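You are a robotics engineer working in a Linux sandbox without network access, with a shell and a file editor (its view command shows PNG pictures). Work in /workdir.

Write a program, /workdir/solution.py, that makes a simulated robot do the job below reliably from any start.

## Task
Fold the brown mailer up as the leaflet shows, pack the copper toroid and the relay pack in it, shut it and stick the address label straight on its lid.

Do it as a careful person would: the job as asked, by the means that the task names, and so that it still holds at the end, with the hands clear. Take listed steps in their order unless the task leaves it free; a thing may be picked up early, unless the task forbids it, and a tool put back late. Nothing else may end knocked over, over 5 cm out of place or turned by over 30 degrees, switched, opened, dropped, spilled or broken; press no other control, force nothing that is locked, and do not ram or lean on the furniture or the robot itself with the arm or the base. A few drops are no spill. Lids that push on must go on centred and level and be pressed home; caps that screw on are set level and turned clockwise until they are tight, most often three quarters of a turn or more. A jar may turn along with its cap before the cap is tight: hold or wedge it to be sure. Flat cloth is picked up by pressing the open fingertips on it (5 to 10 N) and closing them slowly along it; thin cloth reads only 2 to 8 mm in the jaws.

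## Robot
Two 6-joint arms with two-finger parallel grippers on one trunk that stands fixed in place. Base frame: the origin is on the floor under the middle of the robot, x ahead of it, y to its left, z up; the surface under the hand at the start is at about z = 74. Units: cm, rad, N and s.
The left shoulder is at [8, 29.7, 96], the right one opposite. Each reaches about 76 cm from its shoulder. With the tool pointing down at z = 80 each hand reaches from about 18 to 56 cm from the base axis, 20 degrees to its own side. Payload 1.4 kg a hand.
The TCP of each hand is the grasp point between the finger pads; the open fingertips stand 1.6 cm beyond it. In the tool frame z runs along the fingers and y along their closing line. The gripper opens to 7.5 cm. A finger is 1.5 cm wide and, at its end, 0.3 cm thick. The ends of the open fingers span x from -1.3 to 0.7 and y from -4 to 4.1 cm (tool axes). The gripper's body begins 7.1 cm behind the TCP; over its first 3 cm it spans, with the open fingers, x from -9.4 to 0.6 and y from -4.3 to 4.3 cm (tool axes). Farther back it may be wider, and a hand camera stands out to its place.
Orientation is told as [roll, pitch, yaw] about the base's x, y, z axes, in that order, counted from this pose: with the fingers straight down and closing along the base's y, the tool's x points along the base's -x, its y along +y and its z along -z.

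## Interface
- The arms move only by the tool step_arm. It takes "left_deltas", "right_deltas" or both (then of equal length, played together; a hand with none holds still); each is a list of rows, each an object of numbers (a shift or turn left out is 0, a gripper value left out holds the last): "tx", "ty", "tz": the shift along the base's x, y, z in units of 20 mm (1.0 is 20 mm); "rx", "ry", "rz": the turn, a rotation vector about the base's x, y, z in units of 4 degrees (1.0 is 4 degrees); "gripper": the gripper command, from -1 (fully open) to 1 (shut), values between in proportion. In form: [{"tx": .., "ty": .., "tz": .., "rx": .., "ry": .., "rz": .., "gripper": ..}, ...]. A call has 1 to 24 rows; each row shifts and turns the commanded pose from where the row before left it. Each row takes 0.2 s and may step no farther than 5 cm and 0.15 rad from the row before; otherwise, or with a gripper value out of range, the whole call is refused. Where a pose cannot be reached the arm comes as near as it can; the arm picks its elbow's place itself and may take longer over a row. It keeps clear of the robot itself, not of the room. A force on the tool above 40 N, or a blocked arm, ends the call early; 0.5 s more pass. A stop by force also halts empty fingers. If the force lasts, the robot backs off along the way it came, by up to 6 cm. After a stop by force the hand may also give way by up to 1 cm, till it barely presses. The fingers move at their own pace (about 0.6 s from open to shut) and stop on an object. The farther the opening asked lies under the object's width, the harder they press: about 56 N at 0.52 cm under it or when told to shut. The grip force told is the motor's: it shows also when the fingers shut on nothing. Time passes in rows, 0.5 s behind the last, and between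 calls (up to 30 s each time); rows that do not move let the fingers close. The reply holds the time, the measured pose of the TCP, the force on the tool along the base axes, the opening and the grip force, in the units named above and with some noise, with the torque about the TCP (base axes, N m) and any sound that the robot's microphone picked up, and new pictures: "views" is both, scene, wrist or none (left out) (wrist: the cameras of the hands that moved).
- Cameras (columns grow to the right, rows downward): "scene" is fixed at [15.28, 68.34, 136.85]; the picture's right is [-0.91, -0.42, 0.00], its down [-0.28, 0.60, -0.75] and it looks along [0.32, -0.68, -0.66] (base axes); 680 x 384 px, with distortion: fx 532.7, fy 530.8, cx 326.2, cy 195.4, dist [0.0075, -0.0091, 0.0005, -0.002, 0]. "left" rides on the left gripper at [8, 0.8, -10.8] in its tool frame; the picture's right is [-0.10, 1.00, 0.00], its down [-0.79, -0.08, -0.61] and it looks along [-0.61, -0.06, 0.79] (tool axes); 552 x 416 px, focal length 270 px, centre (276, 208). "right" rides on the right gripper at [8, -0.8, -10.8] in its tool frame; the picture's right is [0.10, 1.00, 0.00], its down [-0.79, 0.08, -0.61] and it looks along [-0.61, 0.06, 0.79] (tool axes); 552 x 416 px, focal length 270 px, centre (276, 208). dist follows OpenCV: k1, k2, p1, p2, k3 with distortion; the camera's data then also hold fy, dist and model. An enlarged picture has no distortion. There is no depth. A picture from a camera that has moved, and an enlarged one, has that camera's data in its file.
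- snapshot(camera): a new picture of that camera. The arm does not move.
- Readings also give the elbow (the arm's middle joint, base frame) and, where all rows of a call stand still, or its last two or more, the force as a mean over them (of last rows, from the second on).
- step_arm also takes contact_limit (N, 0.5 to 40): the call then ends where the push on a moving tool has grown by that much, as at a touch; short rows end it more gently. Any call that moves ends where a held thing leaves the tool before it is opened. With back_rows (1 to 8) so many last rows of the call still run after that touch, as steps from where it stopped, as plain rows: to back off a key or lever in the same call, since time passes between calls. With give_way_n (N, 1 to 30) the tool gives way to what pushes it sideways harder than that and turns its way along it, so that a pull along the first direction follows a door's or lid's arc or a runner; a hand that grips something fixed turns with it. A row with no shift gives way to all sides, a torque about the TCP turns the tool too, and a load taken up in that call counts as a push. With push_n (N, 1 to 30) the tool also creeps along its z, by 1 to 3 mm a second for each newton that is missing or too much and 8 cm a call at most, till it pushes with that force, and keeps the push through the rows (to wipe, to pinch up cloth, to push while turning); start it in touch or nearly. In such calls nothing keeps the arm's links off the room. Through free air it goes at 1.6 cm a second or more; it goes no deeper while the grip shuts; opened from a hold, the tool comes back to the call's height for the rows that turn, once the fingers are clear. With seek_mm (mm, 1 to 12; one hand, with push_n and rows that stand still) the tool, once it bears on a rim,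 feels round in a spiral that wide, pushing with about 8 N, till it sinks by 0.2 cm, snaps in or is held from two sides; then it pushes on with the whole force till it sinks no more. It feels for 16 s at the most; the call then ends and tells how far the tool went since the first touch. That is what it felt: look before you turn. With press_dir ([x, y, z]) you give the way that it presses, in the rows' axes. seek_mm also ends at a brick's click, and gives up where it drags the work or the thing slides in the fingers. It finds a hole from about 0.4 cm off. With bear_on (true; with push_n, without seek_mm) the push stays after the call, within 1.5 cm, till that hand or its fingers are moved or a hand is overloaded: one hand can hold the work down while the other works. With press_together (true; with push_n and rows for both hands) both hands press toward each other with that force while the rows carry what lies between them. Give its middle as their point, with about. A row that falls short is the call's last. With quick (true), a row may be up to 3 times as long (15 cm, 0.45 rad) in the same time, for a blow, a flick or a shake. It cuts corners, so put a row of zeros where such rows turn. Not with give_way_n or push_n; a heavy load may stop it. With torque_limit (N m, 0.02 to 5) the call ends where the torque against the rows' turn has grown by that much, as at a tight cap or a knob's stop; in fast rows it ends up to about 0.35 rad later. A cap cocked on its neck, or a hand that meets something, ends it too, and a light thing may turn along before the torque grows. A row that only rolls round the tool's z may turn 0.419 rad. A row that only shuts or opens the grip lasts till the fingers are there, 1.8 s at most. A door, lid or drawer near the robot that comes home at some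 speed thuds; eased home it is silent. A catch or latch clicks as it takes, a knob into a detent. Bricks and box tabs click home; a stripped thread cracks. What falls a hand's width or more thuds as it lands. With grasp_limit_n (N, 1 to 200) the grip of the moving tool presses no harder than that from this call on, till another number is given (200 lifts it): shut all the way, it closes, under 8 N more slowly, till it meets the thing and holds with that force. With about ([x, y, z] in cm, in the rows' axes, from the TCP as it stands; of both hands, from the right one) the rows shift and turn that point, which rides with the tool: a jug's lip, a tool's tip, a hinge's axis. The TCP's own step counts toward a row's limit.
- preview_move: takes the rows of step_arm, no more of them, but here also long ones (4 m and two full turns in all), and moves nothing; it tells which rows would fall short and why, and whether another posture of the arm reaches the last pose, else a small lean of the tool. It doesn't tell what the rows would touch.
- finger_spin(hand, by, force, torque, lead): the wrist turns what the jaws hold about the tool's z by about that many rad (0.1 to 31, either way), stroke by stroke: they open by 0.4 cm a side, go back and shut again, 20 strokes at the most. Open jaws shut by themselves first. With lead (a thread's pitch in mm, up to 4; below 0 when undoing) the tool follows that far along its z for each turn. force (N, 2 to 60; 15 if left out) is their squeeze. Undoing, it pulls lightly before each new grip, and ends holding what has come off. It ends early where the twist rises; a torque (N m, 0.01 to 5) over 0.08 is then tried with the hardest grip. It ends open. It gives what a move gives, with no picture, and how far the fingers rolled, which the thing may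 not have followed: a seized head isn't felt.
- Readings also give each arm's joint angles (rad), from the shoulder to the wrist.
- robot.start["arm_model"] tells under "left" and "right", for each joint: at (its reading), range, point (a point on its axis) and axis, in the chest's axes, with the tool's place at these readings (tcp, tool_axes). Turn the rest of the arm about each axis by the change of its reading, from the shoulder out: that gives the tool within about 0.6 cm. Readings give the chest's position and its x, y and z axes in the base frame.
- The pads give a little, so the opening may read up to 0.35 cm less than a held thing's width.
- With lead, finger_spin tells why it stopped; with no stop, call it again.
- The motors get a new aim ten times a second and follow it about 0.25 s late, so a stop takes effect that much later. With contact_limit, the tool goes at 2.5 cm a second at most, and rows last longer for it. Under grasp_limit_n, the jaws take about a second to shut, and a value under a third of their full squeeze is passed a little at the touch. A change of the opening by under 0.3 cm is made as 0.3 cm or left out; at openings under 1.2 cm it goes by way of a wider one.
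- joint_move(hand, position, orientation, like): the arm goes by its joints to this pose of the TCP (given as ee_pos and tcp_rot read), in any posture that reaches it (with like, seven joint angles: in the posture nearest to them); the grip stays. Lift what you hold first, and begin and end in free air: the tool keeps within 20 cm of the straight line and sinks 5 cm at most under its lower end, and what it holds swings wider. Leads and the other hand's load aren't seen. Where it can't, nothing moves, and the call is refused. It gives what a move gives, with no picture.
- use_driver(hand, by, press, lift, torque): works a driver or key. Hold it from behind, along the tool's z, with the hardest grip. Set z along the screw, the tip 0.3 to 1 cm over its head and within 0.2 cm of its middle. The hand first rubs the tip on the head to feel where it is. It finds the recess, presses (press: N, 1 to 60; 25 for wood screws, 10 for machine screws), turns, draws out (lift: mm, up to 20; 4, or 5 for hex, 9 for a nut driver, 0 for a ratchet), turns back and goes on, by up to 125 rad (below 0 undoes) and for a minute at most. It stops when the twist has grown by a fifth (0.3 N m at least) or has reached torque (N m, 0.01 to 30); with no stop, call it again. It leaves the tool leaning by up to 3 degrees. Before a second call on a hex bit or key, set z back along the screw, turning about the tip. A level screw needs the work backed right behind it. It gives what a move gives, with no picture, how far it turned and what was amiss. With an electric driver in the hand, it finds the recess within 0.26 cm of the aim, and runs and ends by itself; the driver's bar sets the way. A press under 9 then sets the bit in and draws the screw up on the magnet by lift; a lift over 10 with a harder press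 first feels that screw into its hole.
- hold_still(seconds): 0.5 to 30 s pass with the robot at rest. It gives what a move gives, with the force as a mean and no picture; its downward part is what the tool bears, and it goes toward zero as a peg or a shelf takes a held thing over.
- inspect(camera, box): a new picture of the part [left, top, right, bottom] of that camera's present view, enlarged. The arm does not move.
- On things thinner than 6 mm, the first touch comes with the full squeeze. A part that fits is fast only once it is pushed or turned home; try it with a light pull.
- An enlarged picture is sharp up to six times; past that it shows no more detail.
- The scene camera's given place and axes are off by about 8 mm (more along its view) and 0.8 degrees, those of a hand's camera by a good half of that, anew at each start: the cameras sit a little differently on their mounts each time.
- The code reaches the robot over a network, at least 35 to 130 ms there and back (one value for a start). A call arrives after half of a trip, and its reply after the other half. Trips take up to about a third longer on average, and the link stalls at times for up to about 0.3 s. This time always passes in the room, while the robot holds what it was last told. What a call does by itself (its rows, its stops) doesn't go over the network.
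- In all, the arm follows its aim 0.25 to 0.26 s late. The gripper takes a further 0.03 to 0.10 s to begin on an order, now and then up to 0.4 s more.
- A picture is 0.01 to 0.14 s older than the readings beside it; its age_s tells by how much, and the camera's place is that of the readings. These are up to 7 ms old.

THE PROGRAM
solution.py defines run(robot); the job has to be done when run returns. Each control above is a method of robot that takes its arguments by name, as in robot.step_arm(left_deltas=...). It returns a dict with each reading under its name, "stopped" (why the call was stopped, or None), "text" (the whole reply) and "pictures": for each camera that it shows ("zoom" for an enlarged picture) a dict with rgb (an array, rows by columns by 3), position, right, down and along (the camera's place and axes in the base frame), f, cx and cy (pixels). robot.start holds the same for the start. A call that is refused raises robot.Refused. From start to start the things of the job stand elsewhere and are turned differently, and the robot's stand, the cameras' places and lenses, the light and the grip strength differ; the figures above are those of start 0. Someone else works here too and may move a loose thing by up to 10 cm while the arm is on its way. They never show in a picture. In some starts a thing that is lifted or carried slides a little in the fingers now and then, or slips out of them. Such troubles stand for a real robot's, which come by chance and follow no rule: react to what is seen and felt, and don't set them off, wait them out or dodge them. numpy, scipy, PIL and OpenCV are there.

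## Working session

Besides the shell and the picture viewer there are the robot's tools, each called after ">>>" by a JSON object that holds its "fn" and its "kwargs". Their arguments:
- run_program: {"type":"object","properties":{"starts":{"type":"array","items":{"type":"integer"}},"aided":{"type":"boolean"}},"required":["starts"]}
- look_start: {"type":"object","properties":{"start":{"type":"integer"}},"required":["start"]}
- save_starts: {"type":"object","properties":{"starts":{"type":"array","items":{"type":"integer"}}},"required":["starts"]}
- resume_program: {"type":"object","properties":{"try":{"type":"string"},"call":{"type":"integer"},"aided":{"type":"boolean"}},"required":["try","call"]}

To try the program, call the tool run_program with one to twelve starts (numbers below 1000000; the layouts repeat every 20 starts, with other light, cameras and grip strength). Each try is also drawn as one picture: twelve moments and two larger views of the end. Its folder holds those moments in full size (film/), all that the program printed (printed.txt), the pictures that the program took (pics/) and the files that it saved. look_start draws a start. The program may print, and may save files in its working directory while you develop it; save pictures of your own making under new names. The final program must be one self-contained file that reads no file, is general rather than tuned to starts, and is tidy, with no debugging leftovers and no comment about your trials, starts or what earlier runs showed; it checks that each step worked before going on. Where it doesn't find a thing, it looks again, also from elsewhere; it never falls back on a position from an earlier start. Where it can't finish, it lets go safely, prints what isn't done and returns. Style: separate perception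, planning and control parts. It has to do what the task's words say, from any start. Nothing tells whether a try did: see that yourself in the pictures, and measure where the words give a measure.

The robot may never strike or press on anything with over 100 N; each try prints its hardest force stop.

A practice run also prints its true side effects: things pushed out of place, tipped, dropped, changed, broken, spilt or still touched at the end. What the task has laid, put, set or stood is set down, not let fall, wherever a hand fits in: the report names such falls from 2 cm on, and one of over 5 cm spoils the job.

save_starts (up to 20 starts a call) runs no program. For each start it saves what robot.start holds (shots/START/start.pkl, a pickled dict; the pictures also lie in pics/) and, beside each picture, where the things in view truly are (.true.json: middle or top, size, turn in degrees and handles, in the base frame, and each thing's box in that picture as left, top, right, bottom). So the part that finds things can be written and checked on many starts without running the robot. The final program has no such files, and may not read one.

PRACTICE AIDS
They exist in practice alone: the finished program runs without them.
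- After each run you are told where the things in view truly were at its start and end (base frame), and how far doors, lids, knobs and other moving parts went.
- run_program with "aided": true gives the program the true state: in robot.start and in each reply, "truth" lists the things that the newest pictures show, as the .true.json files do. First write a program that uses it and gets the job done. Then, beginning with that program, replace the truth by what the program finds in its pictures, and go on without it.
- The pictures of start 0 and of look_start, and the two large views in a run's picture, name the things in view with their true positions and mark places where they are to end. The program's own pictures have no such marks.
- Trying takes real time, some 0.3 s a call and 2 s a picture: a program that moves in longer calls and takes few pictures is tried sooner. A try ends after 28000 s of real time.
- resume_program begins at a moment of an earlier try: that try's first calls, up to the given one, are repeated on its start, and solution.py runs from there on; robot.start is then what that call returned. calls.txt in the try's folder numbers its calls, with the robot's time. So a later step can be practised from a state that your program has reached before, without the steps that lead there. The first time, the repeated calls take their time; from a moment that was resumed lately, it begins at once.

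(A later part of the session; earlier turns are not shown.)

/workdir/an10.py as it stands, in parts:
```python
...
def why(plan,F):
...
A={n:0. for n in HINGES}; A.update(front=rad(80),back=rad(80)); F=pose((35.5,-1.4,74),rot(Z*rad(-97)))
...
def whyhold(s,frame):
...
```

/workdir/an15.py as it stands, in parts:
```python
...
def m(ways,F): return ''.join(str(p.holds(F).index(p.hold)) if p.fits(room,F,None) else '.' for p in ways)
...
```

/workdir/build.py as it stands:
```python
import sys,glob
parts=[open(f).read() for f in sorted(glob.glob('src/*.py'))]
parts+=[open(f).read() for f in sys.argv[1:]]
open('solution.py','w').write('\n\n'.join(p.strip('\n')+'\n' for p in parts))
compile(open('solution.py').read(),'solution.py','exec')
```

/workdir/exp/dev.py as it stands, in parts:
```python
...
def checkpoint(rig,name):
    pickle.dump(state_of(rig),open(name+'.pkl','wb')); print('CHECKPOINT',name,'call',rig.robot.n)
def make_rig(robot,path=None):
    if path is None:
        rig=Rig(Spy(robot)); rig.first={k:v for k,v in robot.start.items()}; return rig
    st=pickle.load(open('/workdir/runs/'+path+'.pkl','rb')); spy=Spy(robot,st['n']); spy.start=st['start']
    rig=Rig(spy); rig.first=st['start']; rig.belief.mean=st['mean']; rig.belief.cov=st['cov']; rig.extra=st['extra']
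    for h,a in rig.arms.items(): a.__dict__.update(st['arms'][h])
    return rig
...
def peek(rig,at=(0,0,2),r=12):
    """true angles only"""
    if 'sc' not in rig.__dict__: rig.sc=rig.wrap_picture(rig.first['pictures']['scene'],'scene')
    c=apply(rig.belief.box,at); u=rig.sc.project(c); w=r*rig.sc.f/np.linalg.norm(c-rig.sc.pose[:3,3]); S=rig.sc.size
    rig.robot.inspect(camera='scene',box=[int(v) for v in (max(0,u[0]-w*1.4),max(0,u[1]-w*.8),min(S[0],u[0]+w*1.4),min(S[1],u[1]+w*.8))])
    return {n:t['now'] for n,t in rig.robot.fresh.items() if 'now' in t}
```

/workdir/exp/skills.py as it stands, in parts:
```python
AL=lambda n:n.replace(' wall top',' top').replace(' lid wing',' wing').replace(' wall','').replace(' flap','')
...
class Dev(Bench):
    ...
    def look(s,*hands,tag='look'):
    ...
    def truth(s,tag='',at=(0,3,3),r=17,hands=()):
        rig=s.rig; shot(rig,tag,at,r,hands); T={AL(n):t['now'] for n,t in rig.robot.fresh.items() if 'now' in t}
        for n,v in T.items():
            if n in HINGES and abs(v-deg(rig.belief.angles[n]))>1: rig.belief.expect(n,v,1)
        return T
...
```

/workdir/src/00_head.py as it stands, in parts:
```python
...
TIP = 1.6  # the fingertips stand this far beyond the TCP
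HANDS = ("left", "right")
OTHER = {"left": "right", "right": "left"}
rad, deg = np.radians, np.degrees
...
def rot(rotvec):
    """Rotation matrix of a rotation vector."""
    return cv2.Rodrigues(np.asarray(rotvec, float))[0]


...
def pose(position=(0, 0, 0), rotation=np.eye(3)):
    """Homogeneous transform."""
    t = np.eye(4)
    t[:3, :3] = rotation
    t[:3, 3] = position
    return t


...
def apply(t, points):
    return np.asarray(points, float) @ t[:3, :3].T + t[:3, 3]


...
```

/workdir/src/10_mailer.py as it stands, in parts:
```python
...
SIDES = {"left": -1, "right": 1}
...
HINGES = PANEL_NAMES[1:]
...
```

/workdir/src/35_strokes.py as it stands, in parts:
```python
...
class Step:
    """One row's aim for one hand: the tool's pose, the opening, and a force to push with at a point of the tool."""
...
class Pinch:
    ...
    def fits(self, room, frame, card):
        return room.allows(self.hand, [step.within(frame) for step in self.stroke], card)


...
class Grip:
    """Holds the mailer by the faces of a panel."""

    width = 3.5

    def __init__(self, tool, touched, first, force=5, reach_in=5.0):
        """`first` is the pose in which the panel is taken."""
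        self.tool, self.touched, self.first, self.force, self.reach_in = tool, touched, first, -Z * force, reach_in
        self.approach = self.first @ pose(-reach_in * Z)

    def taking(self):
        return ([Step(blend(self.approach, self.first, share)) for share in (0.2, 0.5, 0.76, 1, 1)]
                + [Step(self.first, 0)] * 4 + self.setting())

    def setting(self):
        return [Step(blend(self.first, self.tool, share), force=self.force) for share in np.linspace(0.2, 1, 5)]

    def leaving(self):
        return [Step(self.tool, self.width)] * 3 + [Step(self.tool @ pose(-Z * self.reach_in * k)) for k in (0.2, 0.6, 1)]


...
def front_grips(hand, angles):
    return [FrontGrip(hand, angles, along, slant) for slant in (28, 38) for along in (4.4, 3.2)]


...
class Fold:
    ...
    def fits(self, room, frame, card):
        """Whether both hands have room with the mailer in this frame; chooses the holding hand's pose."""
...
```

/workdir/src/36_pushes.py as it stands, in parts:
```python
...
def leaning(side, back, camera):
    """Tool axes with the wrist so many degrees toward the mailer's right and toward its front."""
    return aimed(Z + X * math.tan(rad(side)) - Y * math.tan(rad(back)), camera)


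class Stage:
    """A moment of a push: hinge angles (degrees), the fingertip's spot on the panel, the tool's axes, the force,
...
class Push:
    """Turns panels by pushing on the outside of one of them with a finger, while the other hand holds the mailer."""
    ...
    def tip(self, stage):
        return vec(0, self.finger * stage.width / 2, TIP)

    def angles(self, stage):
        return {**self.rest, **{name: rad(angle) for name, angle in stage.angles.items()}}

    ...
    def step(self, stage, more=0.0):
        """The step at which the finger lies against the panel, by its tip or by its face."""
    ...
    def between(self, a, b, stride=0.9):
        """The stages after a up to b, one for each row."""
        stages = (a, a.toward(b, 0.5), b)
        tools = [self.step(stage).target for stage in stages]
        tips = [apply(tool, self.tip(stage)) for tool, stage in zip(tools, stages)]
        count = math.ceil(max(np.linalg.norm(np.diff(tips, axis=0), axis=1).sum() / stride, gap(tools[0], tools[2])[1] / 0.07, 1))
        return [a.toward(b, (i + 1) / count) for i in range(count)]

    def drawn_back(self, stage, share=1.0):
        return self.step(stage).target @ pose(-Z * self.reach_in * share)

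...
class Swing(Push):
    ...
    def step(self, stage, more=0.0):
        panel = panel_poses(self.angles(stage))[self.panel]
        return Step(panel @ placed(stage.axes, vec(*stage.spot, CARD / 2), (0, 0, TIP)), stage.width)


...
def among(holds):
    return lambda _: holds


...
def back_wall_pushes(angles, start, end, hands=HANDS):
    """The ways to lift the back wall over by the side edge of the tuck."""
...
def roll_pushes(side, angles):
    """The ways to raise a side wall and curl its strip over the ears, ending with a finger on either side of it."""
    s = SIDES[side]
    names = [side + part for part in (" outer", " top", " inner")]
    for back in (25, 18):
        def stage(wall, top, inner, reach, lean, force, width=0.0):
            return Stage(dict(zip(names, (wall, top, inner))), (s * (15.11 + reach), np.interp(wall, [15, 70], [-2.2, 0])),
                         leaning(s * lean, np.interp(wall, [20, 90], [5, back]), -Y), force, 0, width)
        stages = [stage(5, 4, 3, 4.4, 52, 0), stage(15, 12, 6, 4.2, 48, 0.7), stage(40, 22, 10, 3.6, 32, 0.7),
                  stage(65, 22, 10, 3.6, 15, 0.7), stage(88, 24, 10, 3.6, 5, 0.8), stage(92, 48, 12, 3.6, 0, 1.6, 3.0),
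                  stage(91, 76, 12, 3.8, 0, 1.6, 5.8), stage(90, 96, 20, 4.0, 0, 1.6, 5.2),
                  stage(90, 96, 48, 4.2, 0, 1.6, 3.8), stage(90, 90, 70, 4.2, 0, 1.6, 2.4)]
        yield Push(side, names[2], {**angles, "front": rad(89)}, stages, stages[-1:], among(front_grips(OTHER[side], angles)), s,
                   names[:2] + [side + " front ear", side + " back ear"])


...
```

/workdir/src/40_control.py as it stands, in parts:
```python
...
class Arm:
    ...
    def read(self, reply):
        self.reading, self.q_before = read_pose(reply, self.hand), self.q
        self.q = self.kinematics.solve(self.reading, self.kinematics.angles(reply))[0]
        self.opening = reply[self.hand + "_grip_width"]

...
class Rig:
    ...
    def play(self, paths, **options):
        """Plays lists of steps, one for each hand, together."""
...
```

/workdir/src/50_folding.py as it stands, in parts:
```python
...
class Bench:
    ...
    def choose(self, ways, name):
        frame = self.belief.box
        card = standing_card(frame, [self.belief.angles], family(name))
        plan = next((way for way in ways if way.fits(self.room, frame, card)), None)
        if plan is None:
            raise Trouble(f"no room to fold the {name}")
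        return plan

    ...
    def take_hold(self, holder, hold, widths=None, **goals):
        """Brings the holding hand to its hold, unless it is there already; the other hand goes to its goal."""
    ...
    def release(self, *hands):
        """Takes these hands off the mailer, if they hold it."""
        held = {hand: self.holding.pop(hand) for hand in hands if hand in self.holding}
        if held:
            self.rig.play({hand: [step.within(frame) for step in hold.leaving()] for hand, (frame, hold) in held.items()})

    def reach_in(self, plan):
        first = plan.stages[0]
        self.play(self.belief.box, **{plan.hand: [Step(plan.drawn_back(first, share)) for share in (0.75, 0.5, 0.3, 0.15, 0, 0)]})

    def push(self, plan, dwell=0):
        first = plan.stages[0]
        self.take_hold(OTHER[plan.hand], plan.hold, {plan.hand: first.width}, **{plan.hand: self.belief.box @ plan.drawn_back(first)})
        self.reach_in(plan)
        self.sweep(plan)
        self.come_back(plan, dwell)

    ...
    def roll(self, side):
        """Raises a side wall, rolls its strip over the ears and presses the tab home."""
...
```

View /workdir/v/a.jpg

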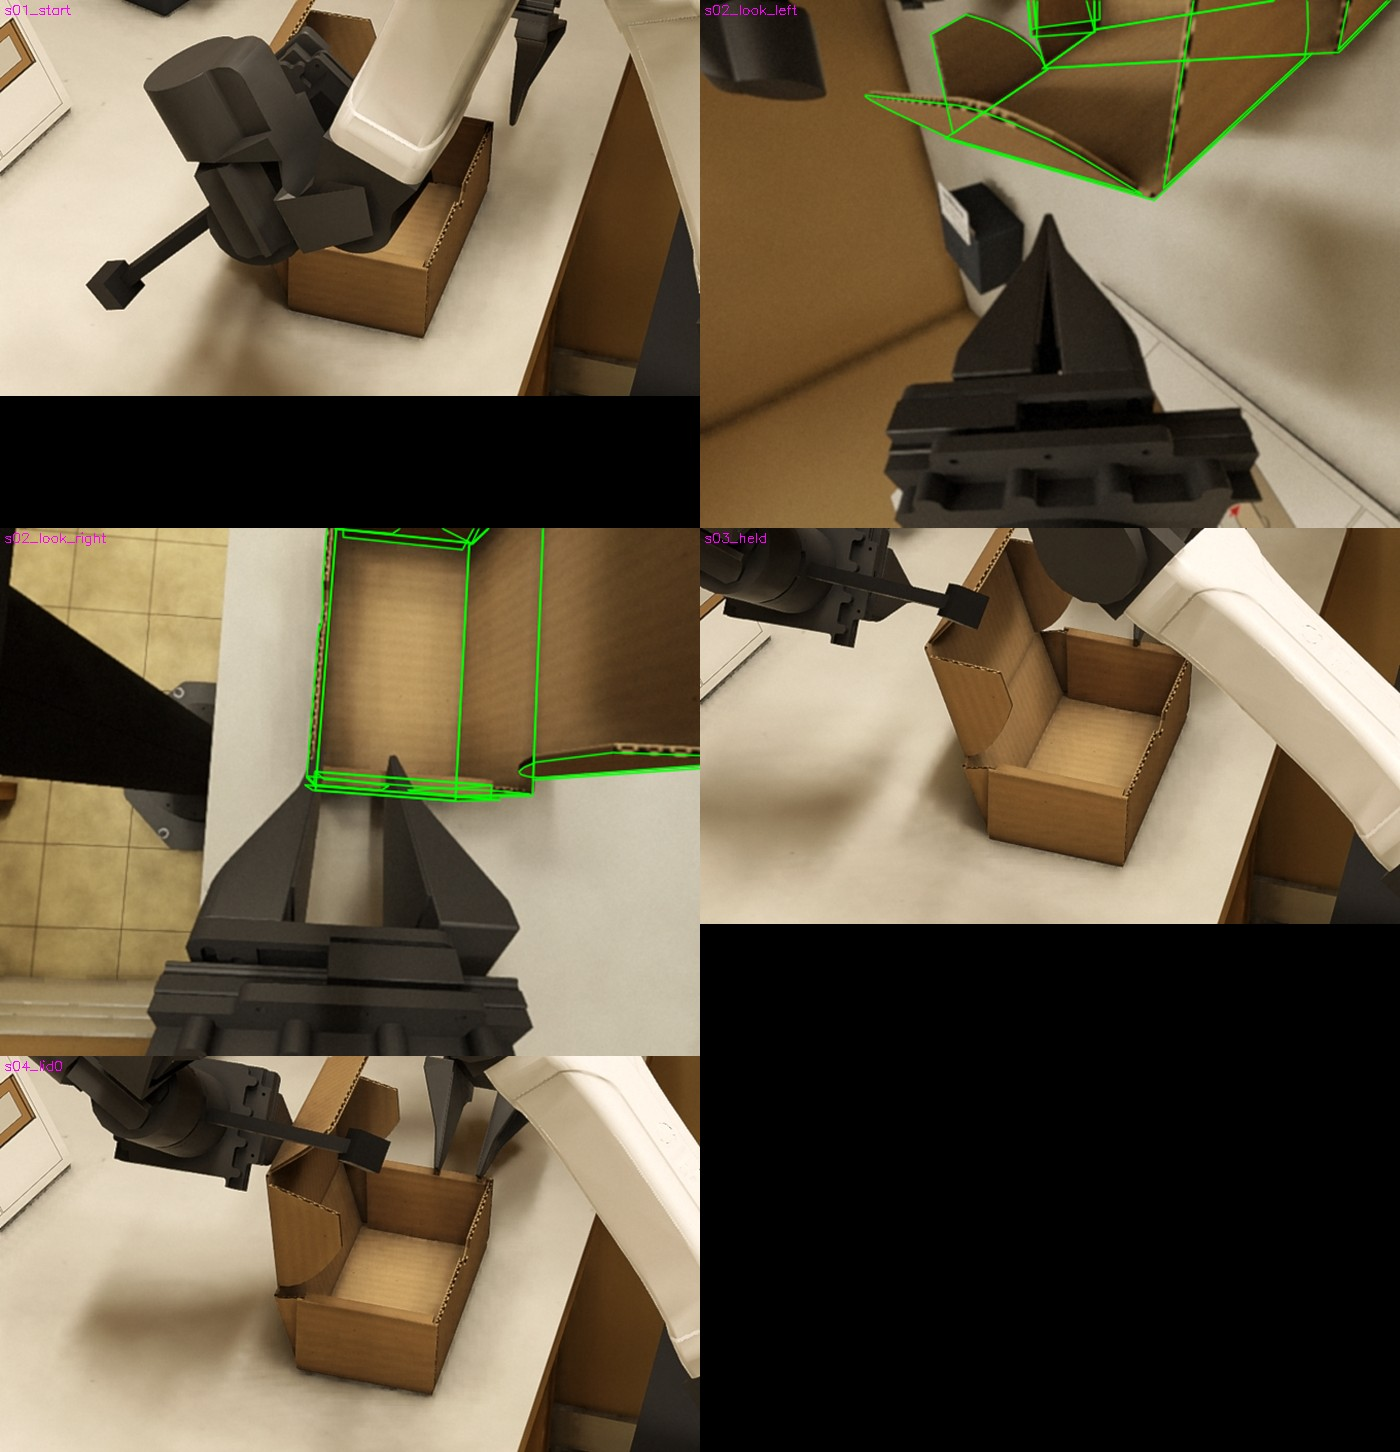

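```bash
cd /workdir
cat an7.py; echo ----; cat an15.py; echo ----; cat an10.py; cat last.sh
```

```text
import pickle,glob,time,sys
for f in sorted(glob.glob('src/*.py')): exec(open(f).read())
np.set_printoptions(precision=1,suppress=True,linewidth=200)
st=pickle.load(open('shots/14/start.pkl','rb')); room=Room({h:Kinematics(st,h) for h in HANDS},Belief())
def test(opts,up,yaws=(-130,-110,-90),xs=range(26,42,3),ys=range(-16,17,4)):
    pts=mailer_points({n:rad(90) for n in up}); pts=pts[pts[:,2]>.5]
    for x in xs:
        row=''
        for yaw in yaws:
          for y in ys:
            F=pose((x,y,74),rot(Z*rad(yaw))); ch='.'
            for k,c in enumerate(opts):
                if c.fits(room,F,apply(F,pts)): ch=str(k); break
            row+='%3s'%ch
          row+='  |'
        print(x,row)
if __name__=='__main__':
  up=[]
  for n in ('tuck','right wing','left wing','front'):
    print(n,'pinch'); test(pinches(n),up); print(n,'fold'); test(folds(n),up); up.append(n)
----
from an10 import *
A.update(front=rad(88),back=rad(65)); A.update({n:rad(89) for n in HINGES if any(k in n for k in ('ear','outer','top','inner'))})
def m(ways,F): return ''.join(str(p.holds(F).index(p.hold)) if p.fits(room,F,None) else '.' for p in ways)
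if __name__=='__main__':
 for x,y,yaw in ((42,-.8,-90),(40,-.8,-90),(37,-.8,-90),(34,-.8,-90),(37,5,-90),(37,0,-97)):
  F=pose((x,y,74),rot(Z*rad(yaw))); print('==',x,y,yaw,end=' ')
  B=dict(A)
  for side in HANDS: print(side,m(wing_swings(side,B),F),end=' '); B.update({side+' wing':rad(90),'back':rad(80)})
  print('tuck',m(tuck_swings(B),F))
----
from an7 import *
def why(plan,F):
    s=plan; frame=F
    stages = s.stages[:1] + [a.toward(b, share) for a, b in zip(s.stages, s.stages[1:]) for share in (0.5, 1)]
    stroke=[s.step(x) for x in stages]+[Step(s.drawn_back(x),x.width) for x in (s.stages[0],s.returns[-1])]
    P=room.postures(s.hand,[frame@x.target for x in stroke],[x.width for x in stroke])
    print(s.hand,'margin',deg(P.margin).min().round(),'lee %.1f'%room.leeway(s.hand,P).min(),'cmd %.1f'%room.body_leeway(s.hand,room.commanded(s.hand,[x.within(F) for x in stroke])).min(),end=' ')
    g=[]
    for st_,x in zip(stages,stroke):
        p=room.postures(s.hand,F@x.target,x.width); best=(9,)
        for n in PANEL_NAMES:
            c=apply(F,mailer_points(s.angles(st_),[n])); c=c[c[:,2]>74.6]
            if len(c):
                d=cKDTree(c).query(p.centres)[0]-p.radii
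                if n in s.touched: d[:FINGER_BALLS]=9
                best=min(best,(round(d.min(),1),n,int(d.argmin())))
        g.append(best)
    k=np.argmin([b[0] for b in g]); print([float(b[0]) for b in g],g[k][1:],'fits',plan.fits(room,F,None))
A={n:0. for n in HINGES}; A.update(front=rad(80),back=rad(80)); F=pose((35.5,-1.4,74),rot(Z*rad(-97)))
if __name__=='__main__':
    print(FINGER_BALLS,len(HAND_BALLS))
    for p in ear_pushes('right back ear',A): why(p,F)
def whyhold(s,frame):
    stages = s.stages[:1] + [a.toward(b, share) for a, b in zip(s.stages, s.stages[1:]) for share in (0.5, 1)]
    stroke=[s.step(x) for x in stages]+[Step(s.drawn_back(x),x.width) for x in (s.stages[0],s.returns[-1])]
    states=[s.angles(x) for x in stages]; hand=OTHER[s.hand]
    worker = room.commanded(s.hand, [step.within(frame) for step in stroke])
    for h in s.holds(frame)[:6]:
        p=room.postures(hand, frame @ np.array([h.tool, h.approach]), h.width); best=(9,)
        for n in PANEL_NAMES:
            if n in h.touched: continue
            c=apply(frame,np.vstack([mailer_points(a,[n]) for a in states])); c=c[c[:,2]>74.6]
            if len(c):
                d=(cKDTree(c).query(p.centres)[0]-p.radii).min(0); best=min(best,(round(float(d.min()),1),n,int(d.argmin())))
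        print('     hold q',deg(p.q[0]).round(),'lee',room.leeway(hand,p).round(1),best,'arm %.1f'%clearance(p.centres[:,None],worker.centres,worker.radii).min())
d=$(ls -d runs/* | tail -1); echo $d; cut -c1-${1:-260} $d/printed.txt
```

```bash
cd /workdir; cat > exp/wp.py <<'EOF'
def wall_pushes(angles):
    for lean, back, u in ((52, -22, 2), (58, -22, 2), (58, -30, 3), (45,-25,4)):
        for hand, s in SIDES.items():
            stage = lambda wall, force, off=0.0: Stage({"back": wall}, (s*u, 9.0), leaning(s * lean, back, -Y), force, off)
            stages = [stage(deg(angles["back"]), 0, 1.5), stage(74, 2), stage(78, 4), stage(84, 4), stage(92, 3)]
            yield Push(hand, "back", angles, stages, [stage(80, 0, 1.2)], among(front_grips(OTHER[hand],angles)), touched=["lid"])
EOF
cat > an21.py <<'EOF'
from an15 import *
exec(open('exp/wp.py').read())
A.update({'left wing':rad(86),'right wing':rad(86),'tuck':rad(54),'back':rad(69)})
F=pose((36,0,74),rot(Z*rad(-91)))
print(m(wall_pushes(A),F))
for p in list(wall_pushes(A))[:4]: why(p,F); whyhold(p,F)
EOF
python3 an21.py
```

```text
........
left margin 6.0 lee 1.3 cmd 1.3 [0.8, 0.4, 0.1, 0.4, 0.7, 1.1, 1.3, 1.5, 1.7] ('left wing', 60) fits False
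     hold q [ 40.  24. 126.  10.  70. -46.] lee [8.8 9.5] (-0.1, 'right wing', 60) arm 7.4
     hold q [ 42.  25. 124.  10.  70. -44.] lee [8.8 9.8] (-0.1, 'right wing', 60) arm 6.7
     hold q [ 36.  22. 134.  -1.  61. -47.] lee [6.3 7.8] (-0.1, 'right wing', 56) arm 7.9
     hold q [ 38.  23. 132.  -2.  62. -45.] lee [6.3 8.1] (0.1, 'right wing', 60) arm 7.1
right margin 13.0 lee 2.5 cmd 2.5 [0.8, 0.4, 0.0, 0.3, 0.6, 1.1, 1.3, 1.5, 1.7] ('lid', 63) fits False
     hold q [ 40.  24. 126.  11.  69. -48.] lee [8.8 9.7] (-0.1, 'left wing', 63) arm 7.4
     hold q [ 41.  25. 124.  11.  70. -47.] lee [ 8.8 10. ] (-0.1, 'left wing', 63) arm 6.6
     hold q [ 35.  23. 133.   1.  60. -50.] lee [6.3 8.1] (-0.1, 'left wing', 59) arm 7.9
     hold q [ 37.  24. 131.   0.  61. -48.] lee [6.3 8.3] (0.1, 'left wing', 63) arm 7.0
left margin 14.0 lee 2.7 cmd 2.7 [0.7, 0.3, 0.0, 0.2, 0.5, 0.9, 1.1, 1.3, 1.4] ('left wing', 60) fits False
     hold q [ 40.  24. 126.  10.  70. -46.] lee [8.8 9.5] (-0.1, 'right wing', 60) arm 7.5
     hold q [ 42.  25. 124.  10.  70. -44.] lee [8.8 9.8] (-0.1, 'right wing', 60) arm 6.8
     hold q [ 36.  22. 134.  -1.  61. -47.] lee [6.3 7.8] (-0.1, 'right wing', 56) arm 7.9
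     hold q [ 38.  23. 132.  -2.  62. -45.] lee [6.3 8.1] (0.1, 'right wing', 60) arm 7.1
right margin 19.0 lee 3.6 cmd 3.9 [0.7, 0.3, -0.0, 0.2, 0.5, 0.9, 1.1, 1.3, 1.4] ('lid', 63) fits False
     hold q [ 40.  24. 126.  11.  69. -48.] lee [8.8 9.7] (-0.1, 'left wing', 63) arm 7.5
     hold q [ 41.  25. 124.  11.  70. -47.] lee [ 8.8 10. ] (-0.1, 'left wing', 63) arm 6.7
     hold q [ 35.  23. 133.   1.  60. -50.] lee [6.3 8.1] (-0.1, 'left wing', 59) arm 7.9
     hold q [ 37.  24. 131.   0.  61. -48.] lee [6.3 8.3] (0.1, 'left wing', 63) arm 7.1
```

```bash
cd /workdir; cat > exp/wp.py <<'EOF'
def wall_pushes(angles):
    for lean, back, u in ((52, -28, 3), (58, -30, 3), (45,-28,4)):
        for hand, s in SIDES.items():
            stage = lambda wall, force, off=0.0: Stage({"back": wall}, (s*u, 9.0), leaning(s * lean, back, -Y+.4*s*X), force, off)
            stages = [stage(deg(angles["back"]), 0, 1.5), stage(74, 1), stage(78, 2), stage(82, 3)]
            yield Push(hand, "back", angles, stages, [stage(80, 0, 1.2)], among(front_grips(OTHER[hand],angles)), touched=["lid"])
EOF
python3 an21.py | head -3
cat > exp/e52.py <<'EOF'
def run(robot):
    rig=make_rig(robot,'086_start14/tuck'); b=Dev(rig); A=lambda:rig.belief.angles
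    Grip.width=5.0
    plan=b.choose(wall_pushes(A()),'lid'); first=plan.stages[0]; hand=plan.hand; s=SIDES[hand]
    b.take_hold(OTHER[hand], plan.hold, {hand: 0}, **{hand: b.belief.box @ plan.drawn_back(first)})
    F=b.belief.box; print(hand,[a.opening for a in b.arms.values()]); b.truth('held')
    b.reach_in(plan); last=first
    for wall,force in ((72,0),(76,1),(80,2),(84,3),(88,4),(90,5),(90,7),(90,9),(90,12)):
        nxt=Stage({'back':wall},first.spot,first.axes,force)
        b.play(F,**{hand:[plan.step(st) for st in plan.between(last,nxt)]+[plan.step(nxt)]}); last=nxt
        T={AL(n):v for n,v in peek(rig,(0,3,6),16).items()}
        print(wall,force,'lag',apply(plan.step(nxt).target,[0,0,TIP])-b.tip(hand,F),rig.reply[hand+'_wrist_force'],rig.reply.get('heard'),{k:T.get(k) for k in('back','front','lid','left top','right top','left back ear','right back ear')},rig.robot.fresh.get('brown mailer',{}).get('centre'))
        if T.get('back',0)>87: break
    b.truth('pushed')
    back=Stage({'back':76},last.spot,last.axes,0,1.5)
    b.play(F,**{hand:[plan.step(st) for st in plan.between(last,back,1)]+[Step(plan.drawn_back(back))]*3})
    b.truth('after'); b.release(OTHER[hand]); rig.robot.hold_still(seconds=10); b.truth('released'); b.look(*HANDS); checkpoint(rig,'square')
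EOF
python3 build.py exp/dev.py exp/skills.py exp/wp.py exp/e52.py
```

```text
...0..
left margin -14.0 lee -2.7 cmd -2.7 [0.7, 0.4, 0.1, 0.3, 0.6, 0.9, 1.2] ('left wing', 60) fits False
     hold q [ 40.  24. 126.  10.  70. -46.] lee [8.8 9.5] (1.5, 'right inner', 13) arm 8.7
```

>>> {"fn": "resume_program", "kwargs": {"try": "086_start14", "call": 341, "aided": true}}

```text
start 14: the program ran to its end; ended at 621 s after 33 calls; force stops 0; side effects: none; picture: runs/088_start14/film.png
truly, at the start (base frame, cm): brown mailer middle [38.2, 2.4, 74.1], turned -85.0 degrees; copper toroid middle [48.5, 26.3, 74.8], turned 20.0 degrees; brown mailer inside top [38.6, 2.4, 74.3], turned -85.0 degrees; relay pack middle [32.5, 27.2, 74.8], turned -124.0 degrees; address label middle [57.9, -29.0, 81.6], turned -109.0 degrees; brown mailer left wall top middle [36.9, 17.1, 74.1], turned to -0.0 degrees (shut 90.0, open 0.0); brown mailer left inner wall middle [36.7, 20.1, 74.1], turned to -0.0 degrees (shut 90.0, open 0.0); brown mailer left outer wall middle [37.2, 14.0, 74.1], turned to -0.0 degrees (shut 90.0, open 0.0); brown mailer right front ear middle [32.0, -8.7, 74.1], turned to -0.0 degrees (shut 90.0, open 0.0); brown mailer left front ear middle [30.2, 12.1, 74.1], turned to -0.0 degrees (shut 90.0, open 0.0); brown mailer front wall middle [31.0, 1.7, 74.1], turned to 0.0 degrees (shut 90.0, open 0.0); brown mailer left back ear middle [44.5, 13.4, 74.1], turned to 0.0 degrees (shut 90.0, open 0.0); brown mailer right outer wall middle [39.3, -9.2, 74.1], turned to -0.0 degrees (shut 90.0, open 0.0); brown mailer right wall top middle [39.5, -12.4, 74.1], turned to -0.0 degrees (shut 90.0, open 0.0); brown mailer right inner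 wall middle [39.8, -15.4, 74.1], turned to -0.0 degrees (shut 90.0, open 0.0); brown mailer left lid wing middle [51.8, 13.3, 74.1], turned to 0.0 degrees (shut 90.0, open 0.0)
truly, at the end (base frame, cm): brown mailer middle [35.1, -0.5, 74.1], turned -92.0 degrees; copper toroid middle [48.5, 26.3, 74.8], turned 20.0 degrees; brown mailer inside top [35.5, -0.5, 74.3], turned -92.0 degrees; relay pack middle [32.5, 27.2, 74.8], turned -124.0 degrees; brown mailer left wall top middle [35.3, 8.0, 79.8], turned to 82.1 degrees (shut 90.0, open 0.0); brown mailer right lid wing middle [40.1, -8.5, 84.3], turned to 87.8 degrees (shut 90.0, open 0.0); brown mailer left front ear middle [32.8, 8.1, 76.8], turned to 89.4 degrees (shut 90.0, open 0.0); brown mailer left inner wall middle [35.3, 7.6, 77.1], turned to 97.1 degrees (shut 90.0, open 0.0); brown mailer left outer wall middle [35.3, 8.3, 77.0], turned to 89.5 degrees (shut 90.0, open 0.0); brown mailer right back ear middle [38.2, -9.1, 77.2], turned to 89.4 degrees (shut 90.0, open 0.0); brown mailer lid middle [42.3, -0.7, 83.8], turned to 0.9 degrees (shut 90.0, open 0.0); brown mailer left back ear middle [38.7, 7.9, 77.2], turned to 89.3 degrees (shut 90.0, open 0.0); brown mailer front wall middle [30.6, -0.4, 76.9], turned to 91.0 degrees (shut 90.0, open 0.0); brown mailer left lid wing middle [40.6, 7.2, 84.3], turned to 85.9 degrees (shut 90.0, open 0.0); brown mailer back wall middle [40.4, -0.7, 76.9], turned to 73.9 degrees (shut 90.0, open 0.0); brown mailer right wall top middle [34.8, -9.0, 79.8], turned to 85.6 degrees (shut 90.0, open 0.0)
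truly, parts that move: brown mailer left wall top turns from 90 (shut) to 0 (open) degrees: -0 at the start, -0 to 82.1 on the way, 82.1 at the end; brown mailer left inner wall turns from 90 (shut) to 0 (open) degrees: -0 at the start, -0 to 97.1 on the way, 97.1 at the end; brown mailer left outer wall turns from 90 (shut) to 0 (open) degrees: -0 at the start, -0 to 89.6 on the way, 89.5 at the end; brown mailer right front ear turns from 90 (shut) to 0 (open) degrees: -0 at the start, -0 to 89.3 on the way, 89.3 at the end; brown mailer left front ear turns from 90 (shut) to 0 (open) degrees: -0 at the start, -0 to 89.4 on the way, 89.4 at the end; brown mailer front wall turns from 90 (shut) to 0 (open) degrees: 0 at the start, 0 to 91.4 on the way, 91 at the end; brown mailer left back ear turns from 90 (shut) to 0 (open) degrees: 0 at the start, 0 to 89.3 on the way, 89.3 at the end; brown mailer right outer wall turns from 90 (shut) to 0 (open) degrees: -0 at the start, -0 to 89.5 on the way, 89.5 at the end
9 rt=85/85 rg=87/86 t 589.2
right [0.23, 0.0]
2 held [35.8, 0.0, 74.2] -91.0 0 bw=69 fw=89 lbe=89 lfe=89 liw=97 low=89 lwt=82 lid=1 rbe=89 rlw=87 rwt=85
72 0 lag [-0.31  0.32  0.67] [7.6, -1.1, -3.6] None {'back': 70.4, 'front': 90.4, 'lid': 1.1, 'left top': 82.1, 'right top': 85.6, 'left back ear': None, 'right back ear': 89.2} [35.8, -0.1, 74.2]
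76 1 lag [-0.32  0.32  0.78] [8.9, -1.3, -4.1] None {'back': 71.7, 'front': 90.4, 'lid': 1.1, 'left top': 82.1, 'right top': 85.6, 'left back ear': None, 'right back ear': 89.2} [35.7, -0.1, 74.2]
80 2 lag [-0.37  0.25  0.8 ] [12.2, -0.5, -4.3] None {'back': 73.0, 'front': 90.8, 'lid': 1.1, 'left top': 82.1, 'right top': 85.6, 'left back ear': None, 'right back ear': 89.2} [35.7, -0.2, 74.3]
84 3 lag [-0.4   0.2   0.79] [7.3, -2.3, -3.9] None {'back': 73.3, 'front': 91.4, 'lid': 1.1, 'left top': 82.1, 'right top': 85.6, 'left back ear': None, 'right back ear': 89.2} [35.5, -0.2, 74.3]
88 4 lag [-0.45  0.22  0.92] [14.4, -1.9, -4.9] None {'back': 73.6, 'front': 91.4, 'lid': 1.1, 'left top': 82.1, 'right top': 85.6, 'left back ear': None, 'right back ear': 89.2} [35.2, -0.3, 74.3]
90 5 lag [-0.55  0.33  1.  ] [11.2, -3.8, -5.4] None {'back': 73.7, 'front': 91.4, 'lid': 1.1, 'left top': 82.1, 'right top': 85.6, 'left back ear': None, 'right back ear': 89.2} [35.0, -0.3, 74.2]
90 7 lag [-0.61  0.6   1.02] [6.0, -2.0, -1.9] None {'back': 73.8, 'front': 91.4, 'lid': 1.1, 'left top': 82.1, 'right top': 85.6, 'left back ear': None, 'right back ear': 89.2} [34.8, -0.4, 74.2]
90 9 lag [-0.79  1.26  1.16] [4.7, -3.0, 0.5] None {'back': 74.0, 'front': 91.4, 'lid': 1.1, 'left top': 82.1, 'right top': 85.6, 'left back ear': None, 'right back ear': 89.2} [34.2, -0.5, 74.2]
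90 12 lag [-0.86  1.77  1.19] [8.5, -4.1, -0.5] None {'back': 74.1, 'front': 91.4, 'lid': 1.1, 'left top': 82.1, 'right top': 85.6, 'left back ear': None, 'right back ear': 89.2} [33.7, -0.6, 74.1]
3 pushed [33.7, -0.6, 74.1] -94.0 0 bw=74 fw=91 lfe=89 liw=97 low=89 lwt=82 lid=1 rbe=89 riw=93 rlw=87 rwt=85
4 after [35.1, -0.5, 74.3] -92.0 1 bw=73 fw=91 lbe=89 lfe=89 liw=97 low=89 lwt=82 lid=1 rbe=89 rlw=87 rwt=85
5 released [35.1, -0.5, 74.1] -92.0 0 bw=73 fw=91 lbe=89 lfe=89 liw=97 llw=85 low=89 lwt=82 lid=0 rbe=89 rlw=87
   CHEAT box [35.77 -0.18] -91.1
6 look n 45 box 35.03 -0.51 -92.1 true [35.1, -0.5, 74.1] -92.0 0 back=73/74 front=91/91 lbe=89/89 lfe=89/89 li=97/97 lo=89/88 lt=82/81 lg=85/85 lid=0/0 rbe=89/89 rg=87/86 t 610.7
CHECKPOINT square call 374
```

```bash
cd /workdir; ./last.sh 300
```

```text
runs/088_start14
1 look n 60 box 35.77 -0.18 -91.1 true [36.0, -0.1, 74.1] -91.0 0 back=69/68 front=89/88 lbe=89/89 lfe=89/89 li=97/97 lo=89/88 lt=82/81 lid=1/1 rbe=89/89 rt=85/85 rg=87/86 t 589.2
right [0.23, 0.0]
2 held [35.8, 0.0, 74.2] -91.0 0 bw=69 fw=89 lbe=89 lfe=89 liw=97 low=89 lwt=82 lid=1 rbe=89 rlw=87 rwt=85
72 0 lag [-0.31  0.32  0.67] [7.6, -1.1, -3.6] None {'back': 70.4, 'front': 90.4, 'lid': 1.1, 'left top': 82.1, 'right top': 85.6, 'left back ear': None, 'right back ear': 89.2} [35.8, -0.1, 74.2]
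76 1 lag [-0.32  0.32  0.78] [8.9, -1.3, -4.1] None {'back': 71.7, 'front': 90.4, 'lid': 1.1, 'left top': 82.1, 'right top': 85.6, 'left back ear': None, 'right back ear': 89.2} [35.7, -0.1, 74.2]
80 2 lag [-0.37  0.25  0.8 ] [12.2, -0.5, -4.3] None {'back': 73.0, 'front': 90.8, 'lid': 1.1, 'left top': 82.1, 'right top': 85.6, 'left back ear': None, 'right back ear': 89.2} [35.7, -0.2, 74.3]
84 3 lag [-0.4   0.2   0.79] [7.3, -2.3, -3.9] None {'back': 73.3, 'front': 91.4, 'lid': 1.1, 'left top': 82.1, 'right top': 85.6, 'left back ear': None, 'right back ear': 89.2} [35.5, -0.2, 74.3]
88 4 lag [-0.45  0.22  0.92] [14.4, -1.9, -4.9] None {'back': 73.6, 'front': 91.4, 'lid': 1.1, 'left top': 82.1, 'right top': 85.6, 'left back ear': None, 'right back ear': 89.2} [35.2, -0.3, 74.3]
90 5 lag [-0.55  0.33  1.  ] [11.2, -3.8, -5.4] None {'back': 73.7, 'front': 91.4, 'lid': 1.1, 'left top': 82.1, 'right top': 85.6, 'left back ear': None, 'right back ear': 89.2} [35.0, -0.3, 74.2]
90 7 lag [-0.61  0.6   1.02] [6.0, -2.0, -1.9] None {'back': 73.8, 'front': 91.4, 'lid': 1.1, 'left top': 82.1, 'right top': 85.6, 'left back ear': None, 'right back ear': 89.2} [34.8, -0.4, 74.2]
90 9 lag [-0.79  1.26  1.16] [4.7, -3.0, 0.5] None {'back': 74.0, 'front': 91.4, 'lid': 1.1, 'left top': 82.1, 'right top': 85.6, 'left back ear': None, 'right back ear': 89.2} [34.2, -0.5, 74.2]
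90 12 lag [-0.86  1.77  1.19] [8.5, -4.1, -0.5] None {'back': 74.1, 'front': 91.4, 'lid': 1.1, 'left top': 82.1, 'right top': 85.6, 'left back ear': None, 'right back ear': 89.2} [33.7, -0.6, 74.1]
3 pushed [33.7, -0.6, 74.1] -94.0 0 bw=74 fw=91 lfe=89 liw=97 low=89 lwt=82 lid=1 rbe=89 riw=93 rlw=87 rwt=85
4 after [35.1, -0.5, 74.3] -92.0 1 bw=73 fw=91 lbe=89 lfe=89 liw=97 low=89 lwt=82 lid=1 rbe=89 rlw=87 rwt=85
5 released [35.1, -0.5, 74.1] -92.0 0 bw=73 fw=91 lbe=89 lfe=89 liw=97 llw=85 low=89 lwt=82 lid=0 rbe=89 rlw=87
   CHEAT box [35.77 -0.18] -91.1
6 look n 45 box 35.03 -0.51 -92.1 true [35.1, -0.5, 74.1] -92.0 0 back=73/74 front=91/91 lbe=89/89 lfe=89/89 li=97/97 lo=89/88 lt=82/81 lg=85/85 lid=0/0 rbe=89/89 rg=87/86 t 610.7
CHECKPOINT square call 374
```

```bash
cd /workdir
sed -i 's/    width = 3.5/    width = 5.0/' src/35_strokes.py
cat > exp/e53.py <<'EOF'
def run(robot):
    rig=make_rig(robot,'070_start14/moved'); b=Dev(rig); A=lambda:rig.belief.angles
    b.truth('start')
    plan=b.choose(back_wall_pushes(A(),deg(A()['back']),97),'back'); plan.returns[0].angles['back']=80
    b.push(plan,25); b.release(*HANDS); b.look(*HANDS); b.truth('upright'); checkpoint(rig,'upright')
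    for side in ('right','left'):
        b.roll(side); b.look(*HANDS); b.truth(side); checkpoint(rig,side+'_rolled')
EOF
cat > an21.py <<'EOF'
from an10 import *
A.update(front=rad(80),back=rad(65)); A.update({n:rad(82) for n in HINGES if 'ear' in n})
for x in (36,38,39.8):
  F=pose((x,-1.2,74),rot(Z*rad(-89)))
  ps=list(back_wall_pushes(A,65,97)); print(''.join('x' if p.fits(room,F,None) else '.' for p in ps),[s.angles['back'] for s in ps[0].stages])
  A2={**A,'back':rad(86)}
  for side in HANDS: print(side,''.join('x' if p.fits(room,F,None) else '.' for p in roll_pushes(side,A2)))
EOF
python3 an21.py; python3 build.py exp/dev.py exp/skills.py exp/e53.py
```

```text
xxxxxx [65, np.float64(77.0), np.float64(97.0)]
left ..
right ..
xxxxxx [65, np.float64(77.0), np.float64(97.0)]
left ..
right ..
..xxxx [65, np.float64(77.0), np.float64(97.0)]
left ..
right ..
```

```bash
cd /workdir; cat > an21.py <<'EOF'
from an10 import *
A.update(front=rad(80),back=rad(65)); A.update({n:rad(82) for n in HINGES if 'ear' in n})
F=pose((39.8,-1.2,74),rot(Z*rad(-89)))
for w in (65,80,86):
  A2={**A,'back':rad(w)}; print('wall',w)
  for p in roll_pushes('right',A2): why(p,F); whyhold(p,F); break
EOF
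python3 an21.py
```

```text
wall 65
right margin 36.0 lee 2.8 cmd 6.5 [7.4, 7.4, 7.5, 7.3, 7.0, 6.3, 5.9, 5.6, 5.5, 5.1, 4.7, 4.3, 3.9, 3.4, 2.9, 2.6, 2.2, 2.1, 2.0] ('front', 41) fits True
     hold q [ 38.  30. 116.  15.  69. -48.] lee [8.8 9.5] (2.5, 'left front ear', 33) arm 1.9
     hold q [ 39.  31. 114.  15.  70. -47.] lee [8.8 9.9] (3.3, 'left front ear', 25) arm 0.7
     hold q [ 34.  28. 123.   4.  60. -49.] lee [6.3 7.9] (1.7, 'left front ear', 25) arm 3.8
     hold q [ 35.  29. 122.   4.  61. -47.] lee [6.3 8.2] (2.4, 'left front ear', 25) arm 2.7
wall 80
right margin 36.0 lee 2.8 cmd 6.5 [7.4, 7.4, 7.5, 7.3, 6.0, 4.8, 4.7, 3.3, 2.6, 2.3, 2.2, 2.1, 1.9, 1.7, 1.5, 1.4, 1.2, 1.2, 1.1] ('right wing', 23) fits True
     hold q [ 38.  30. 116.  15.  69. -48.] lee [8.8 9.5] (2.5, 'left front ear', 33) arm 1.9
     hold q [ 39.  31. 114.  15.  70. -47.] lee [8.8 9.9] (3.3, 'left front ear', 25) arm 0.7
     hold q [ 34.  28. 123.   4.  60. -49.] lee [6.3 7.9] (1.7, 'left front ear', 25) arm 3.8
     hold q [ 35.  29. 122.   4.  61. -47.] lee [6.3 8.2] (2.4, 'left front ear', 25) arm 2.7
wall 86
right margin 36.0 lee 2.8 cmd 6.5 [7.4, 7.4, 7.5, 7.3, 5.1, 3.8, 3.5, 2.4, 0.9, 0.3, 0.3, 0.3, 0.1, 0.1, 0.0, -0.0, -0.1, -0.2, -0.2] ('lid', 47) fits False
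     hold q [ 38.  30. 116.  15.  69. -48.] lee [8.8 9.5] (2.5, 'left front ear', 33) arm 1.9
     hold q [ 39.  31. 114.  15.  70. -47.] lee [8.8 9.9] (3.3, 'left front ear', 25) arm 0.7
     hold q [ 34.  28. 123.   4.  60. -49.] lee [6.3 7.9] (1.7, 'left front ear', 25) arm 3.8
     hold q [ 35.  29. 122.   4.  61. -47.] lee [6.3 8.2] (2.4, 'left front ear', 25) arm 2.7
```

```bash
cd /workdir; sed -i 's/    for back in (25, 18):/    for back in (31, 25):/' src/36_pushes.py; cat > an21.py <<'EOF'
from an10 import *
A.update(front=rad(80),back=rad(65)); A.update({n:rad(82) for n in HINGES if 'ear' in n})
for x in (34,36,38,39.8,42):
 F=pose((x,-1.2,74),rot(Z*rad(-89)))
 for w in (80,86,90):
  A2={**A,'back':rad(w)}; print(x,'wall',w,[''.join(str(p.holds(F).index(p.hold)) if p.fits(room,F,None) else '.' for p in roll_pushes(side,A2)) for side in HANDS])
F=pose((39.8,-1.2,74),rot(Z*rad(-89)))
for p in roll_pushes('right',A2): why(p,F); whyhold(p,F); break
EOF
python3 an21.py
```

```text
34 wall 80 ['.2', '.2']
34 wall 86 ['..', '..']
34 wall 90 ['..', '..']
36 wall 80 ['22', '20']
36 wall 86 ['2.', '2.']
36 wall 90 ['..', '..']
38 wall 80 ['00', '00']
38 wall 86 ['0.', '0.']
38 wall 90 ['..', '..']
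39.8 wall 80 ['00', '00']
39.8 wall 86 ['0.', '0.']
39.8 wall 90 ['..', '..']
42 wall 80 ['00', '00']
42 wall 86 ['0.', '0.']
42 wall 90 ['..', '..']
right margin 36.0 lee 2.8 cmd 5.0 [7.4, 7.4, 7.5, 7.2, 4.8, 3.4, 2.9, 2.7, 1.0, 0.3, 0.1, 0.2, 0.1, 0.1, 0.1, 0.1, 0.1, 0.1, 0.1] ('tuck', 47) fits False
     hold q [ 38.  30. 116.  15.  69. -48.] lee [8.8 9.5] (2.3, 'tuck', 80) arm 1.9
     hold q [ 39.  31. 114.  15.  70. -47.] lee [8.8 9.9] (2.5, 'tuck', 80) arm 0.7
     hold q [ 34.  28. 123.   4.  60. -49.] lee [6.3 7.9] (1.7, 'left front ear', 25) arm 3.9
     hold q [ 35.  29. 122.   4.  61. -47.] lee [6.3 8.2] (2.4, 'left front ear', 25) arm 2.7
```

```bash
cd /workdir; sed -i 's/    for back in (31, 25):/    for back in (31, 36, 25):/' src/36_pushes.py; python3 an21.py | head -12; python3 build.py exp/dev.py exp/skills.py exp/e53.py
```

```text
34 wall 80 ['..2', '..2']
34 wall 86 ['...', '...']
34 wall 90 ['...', '...']
36 wall 80 ['2.2', '2.0']
36 wall 86 ['2..', '2..']
36 wall 90 ['...', '...']
38 wall 80 ['000', '000']
38 wall 86 ['00.', '00.']
38 wall 90 ['.0.', '.0.']
39.8 wall 80 ['000', '000']
39.8 wall 86 ['00.', '00.']
39.8 wall 90 ['.0.', '.0.']
```

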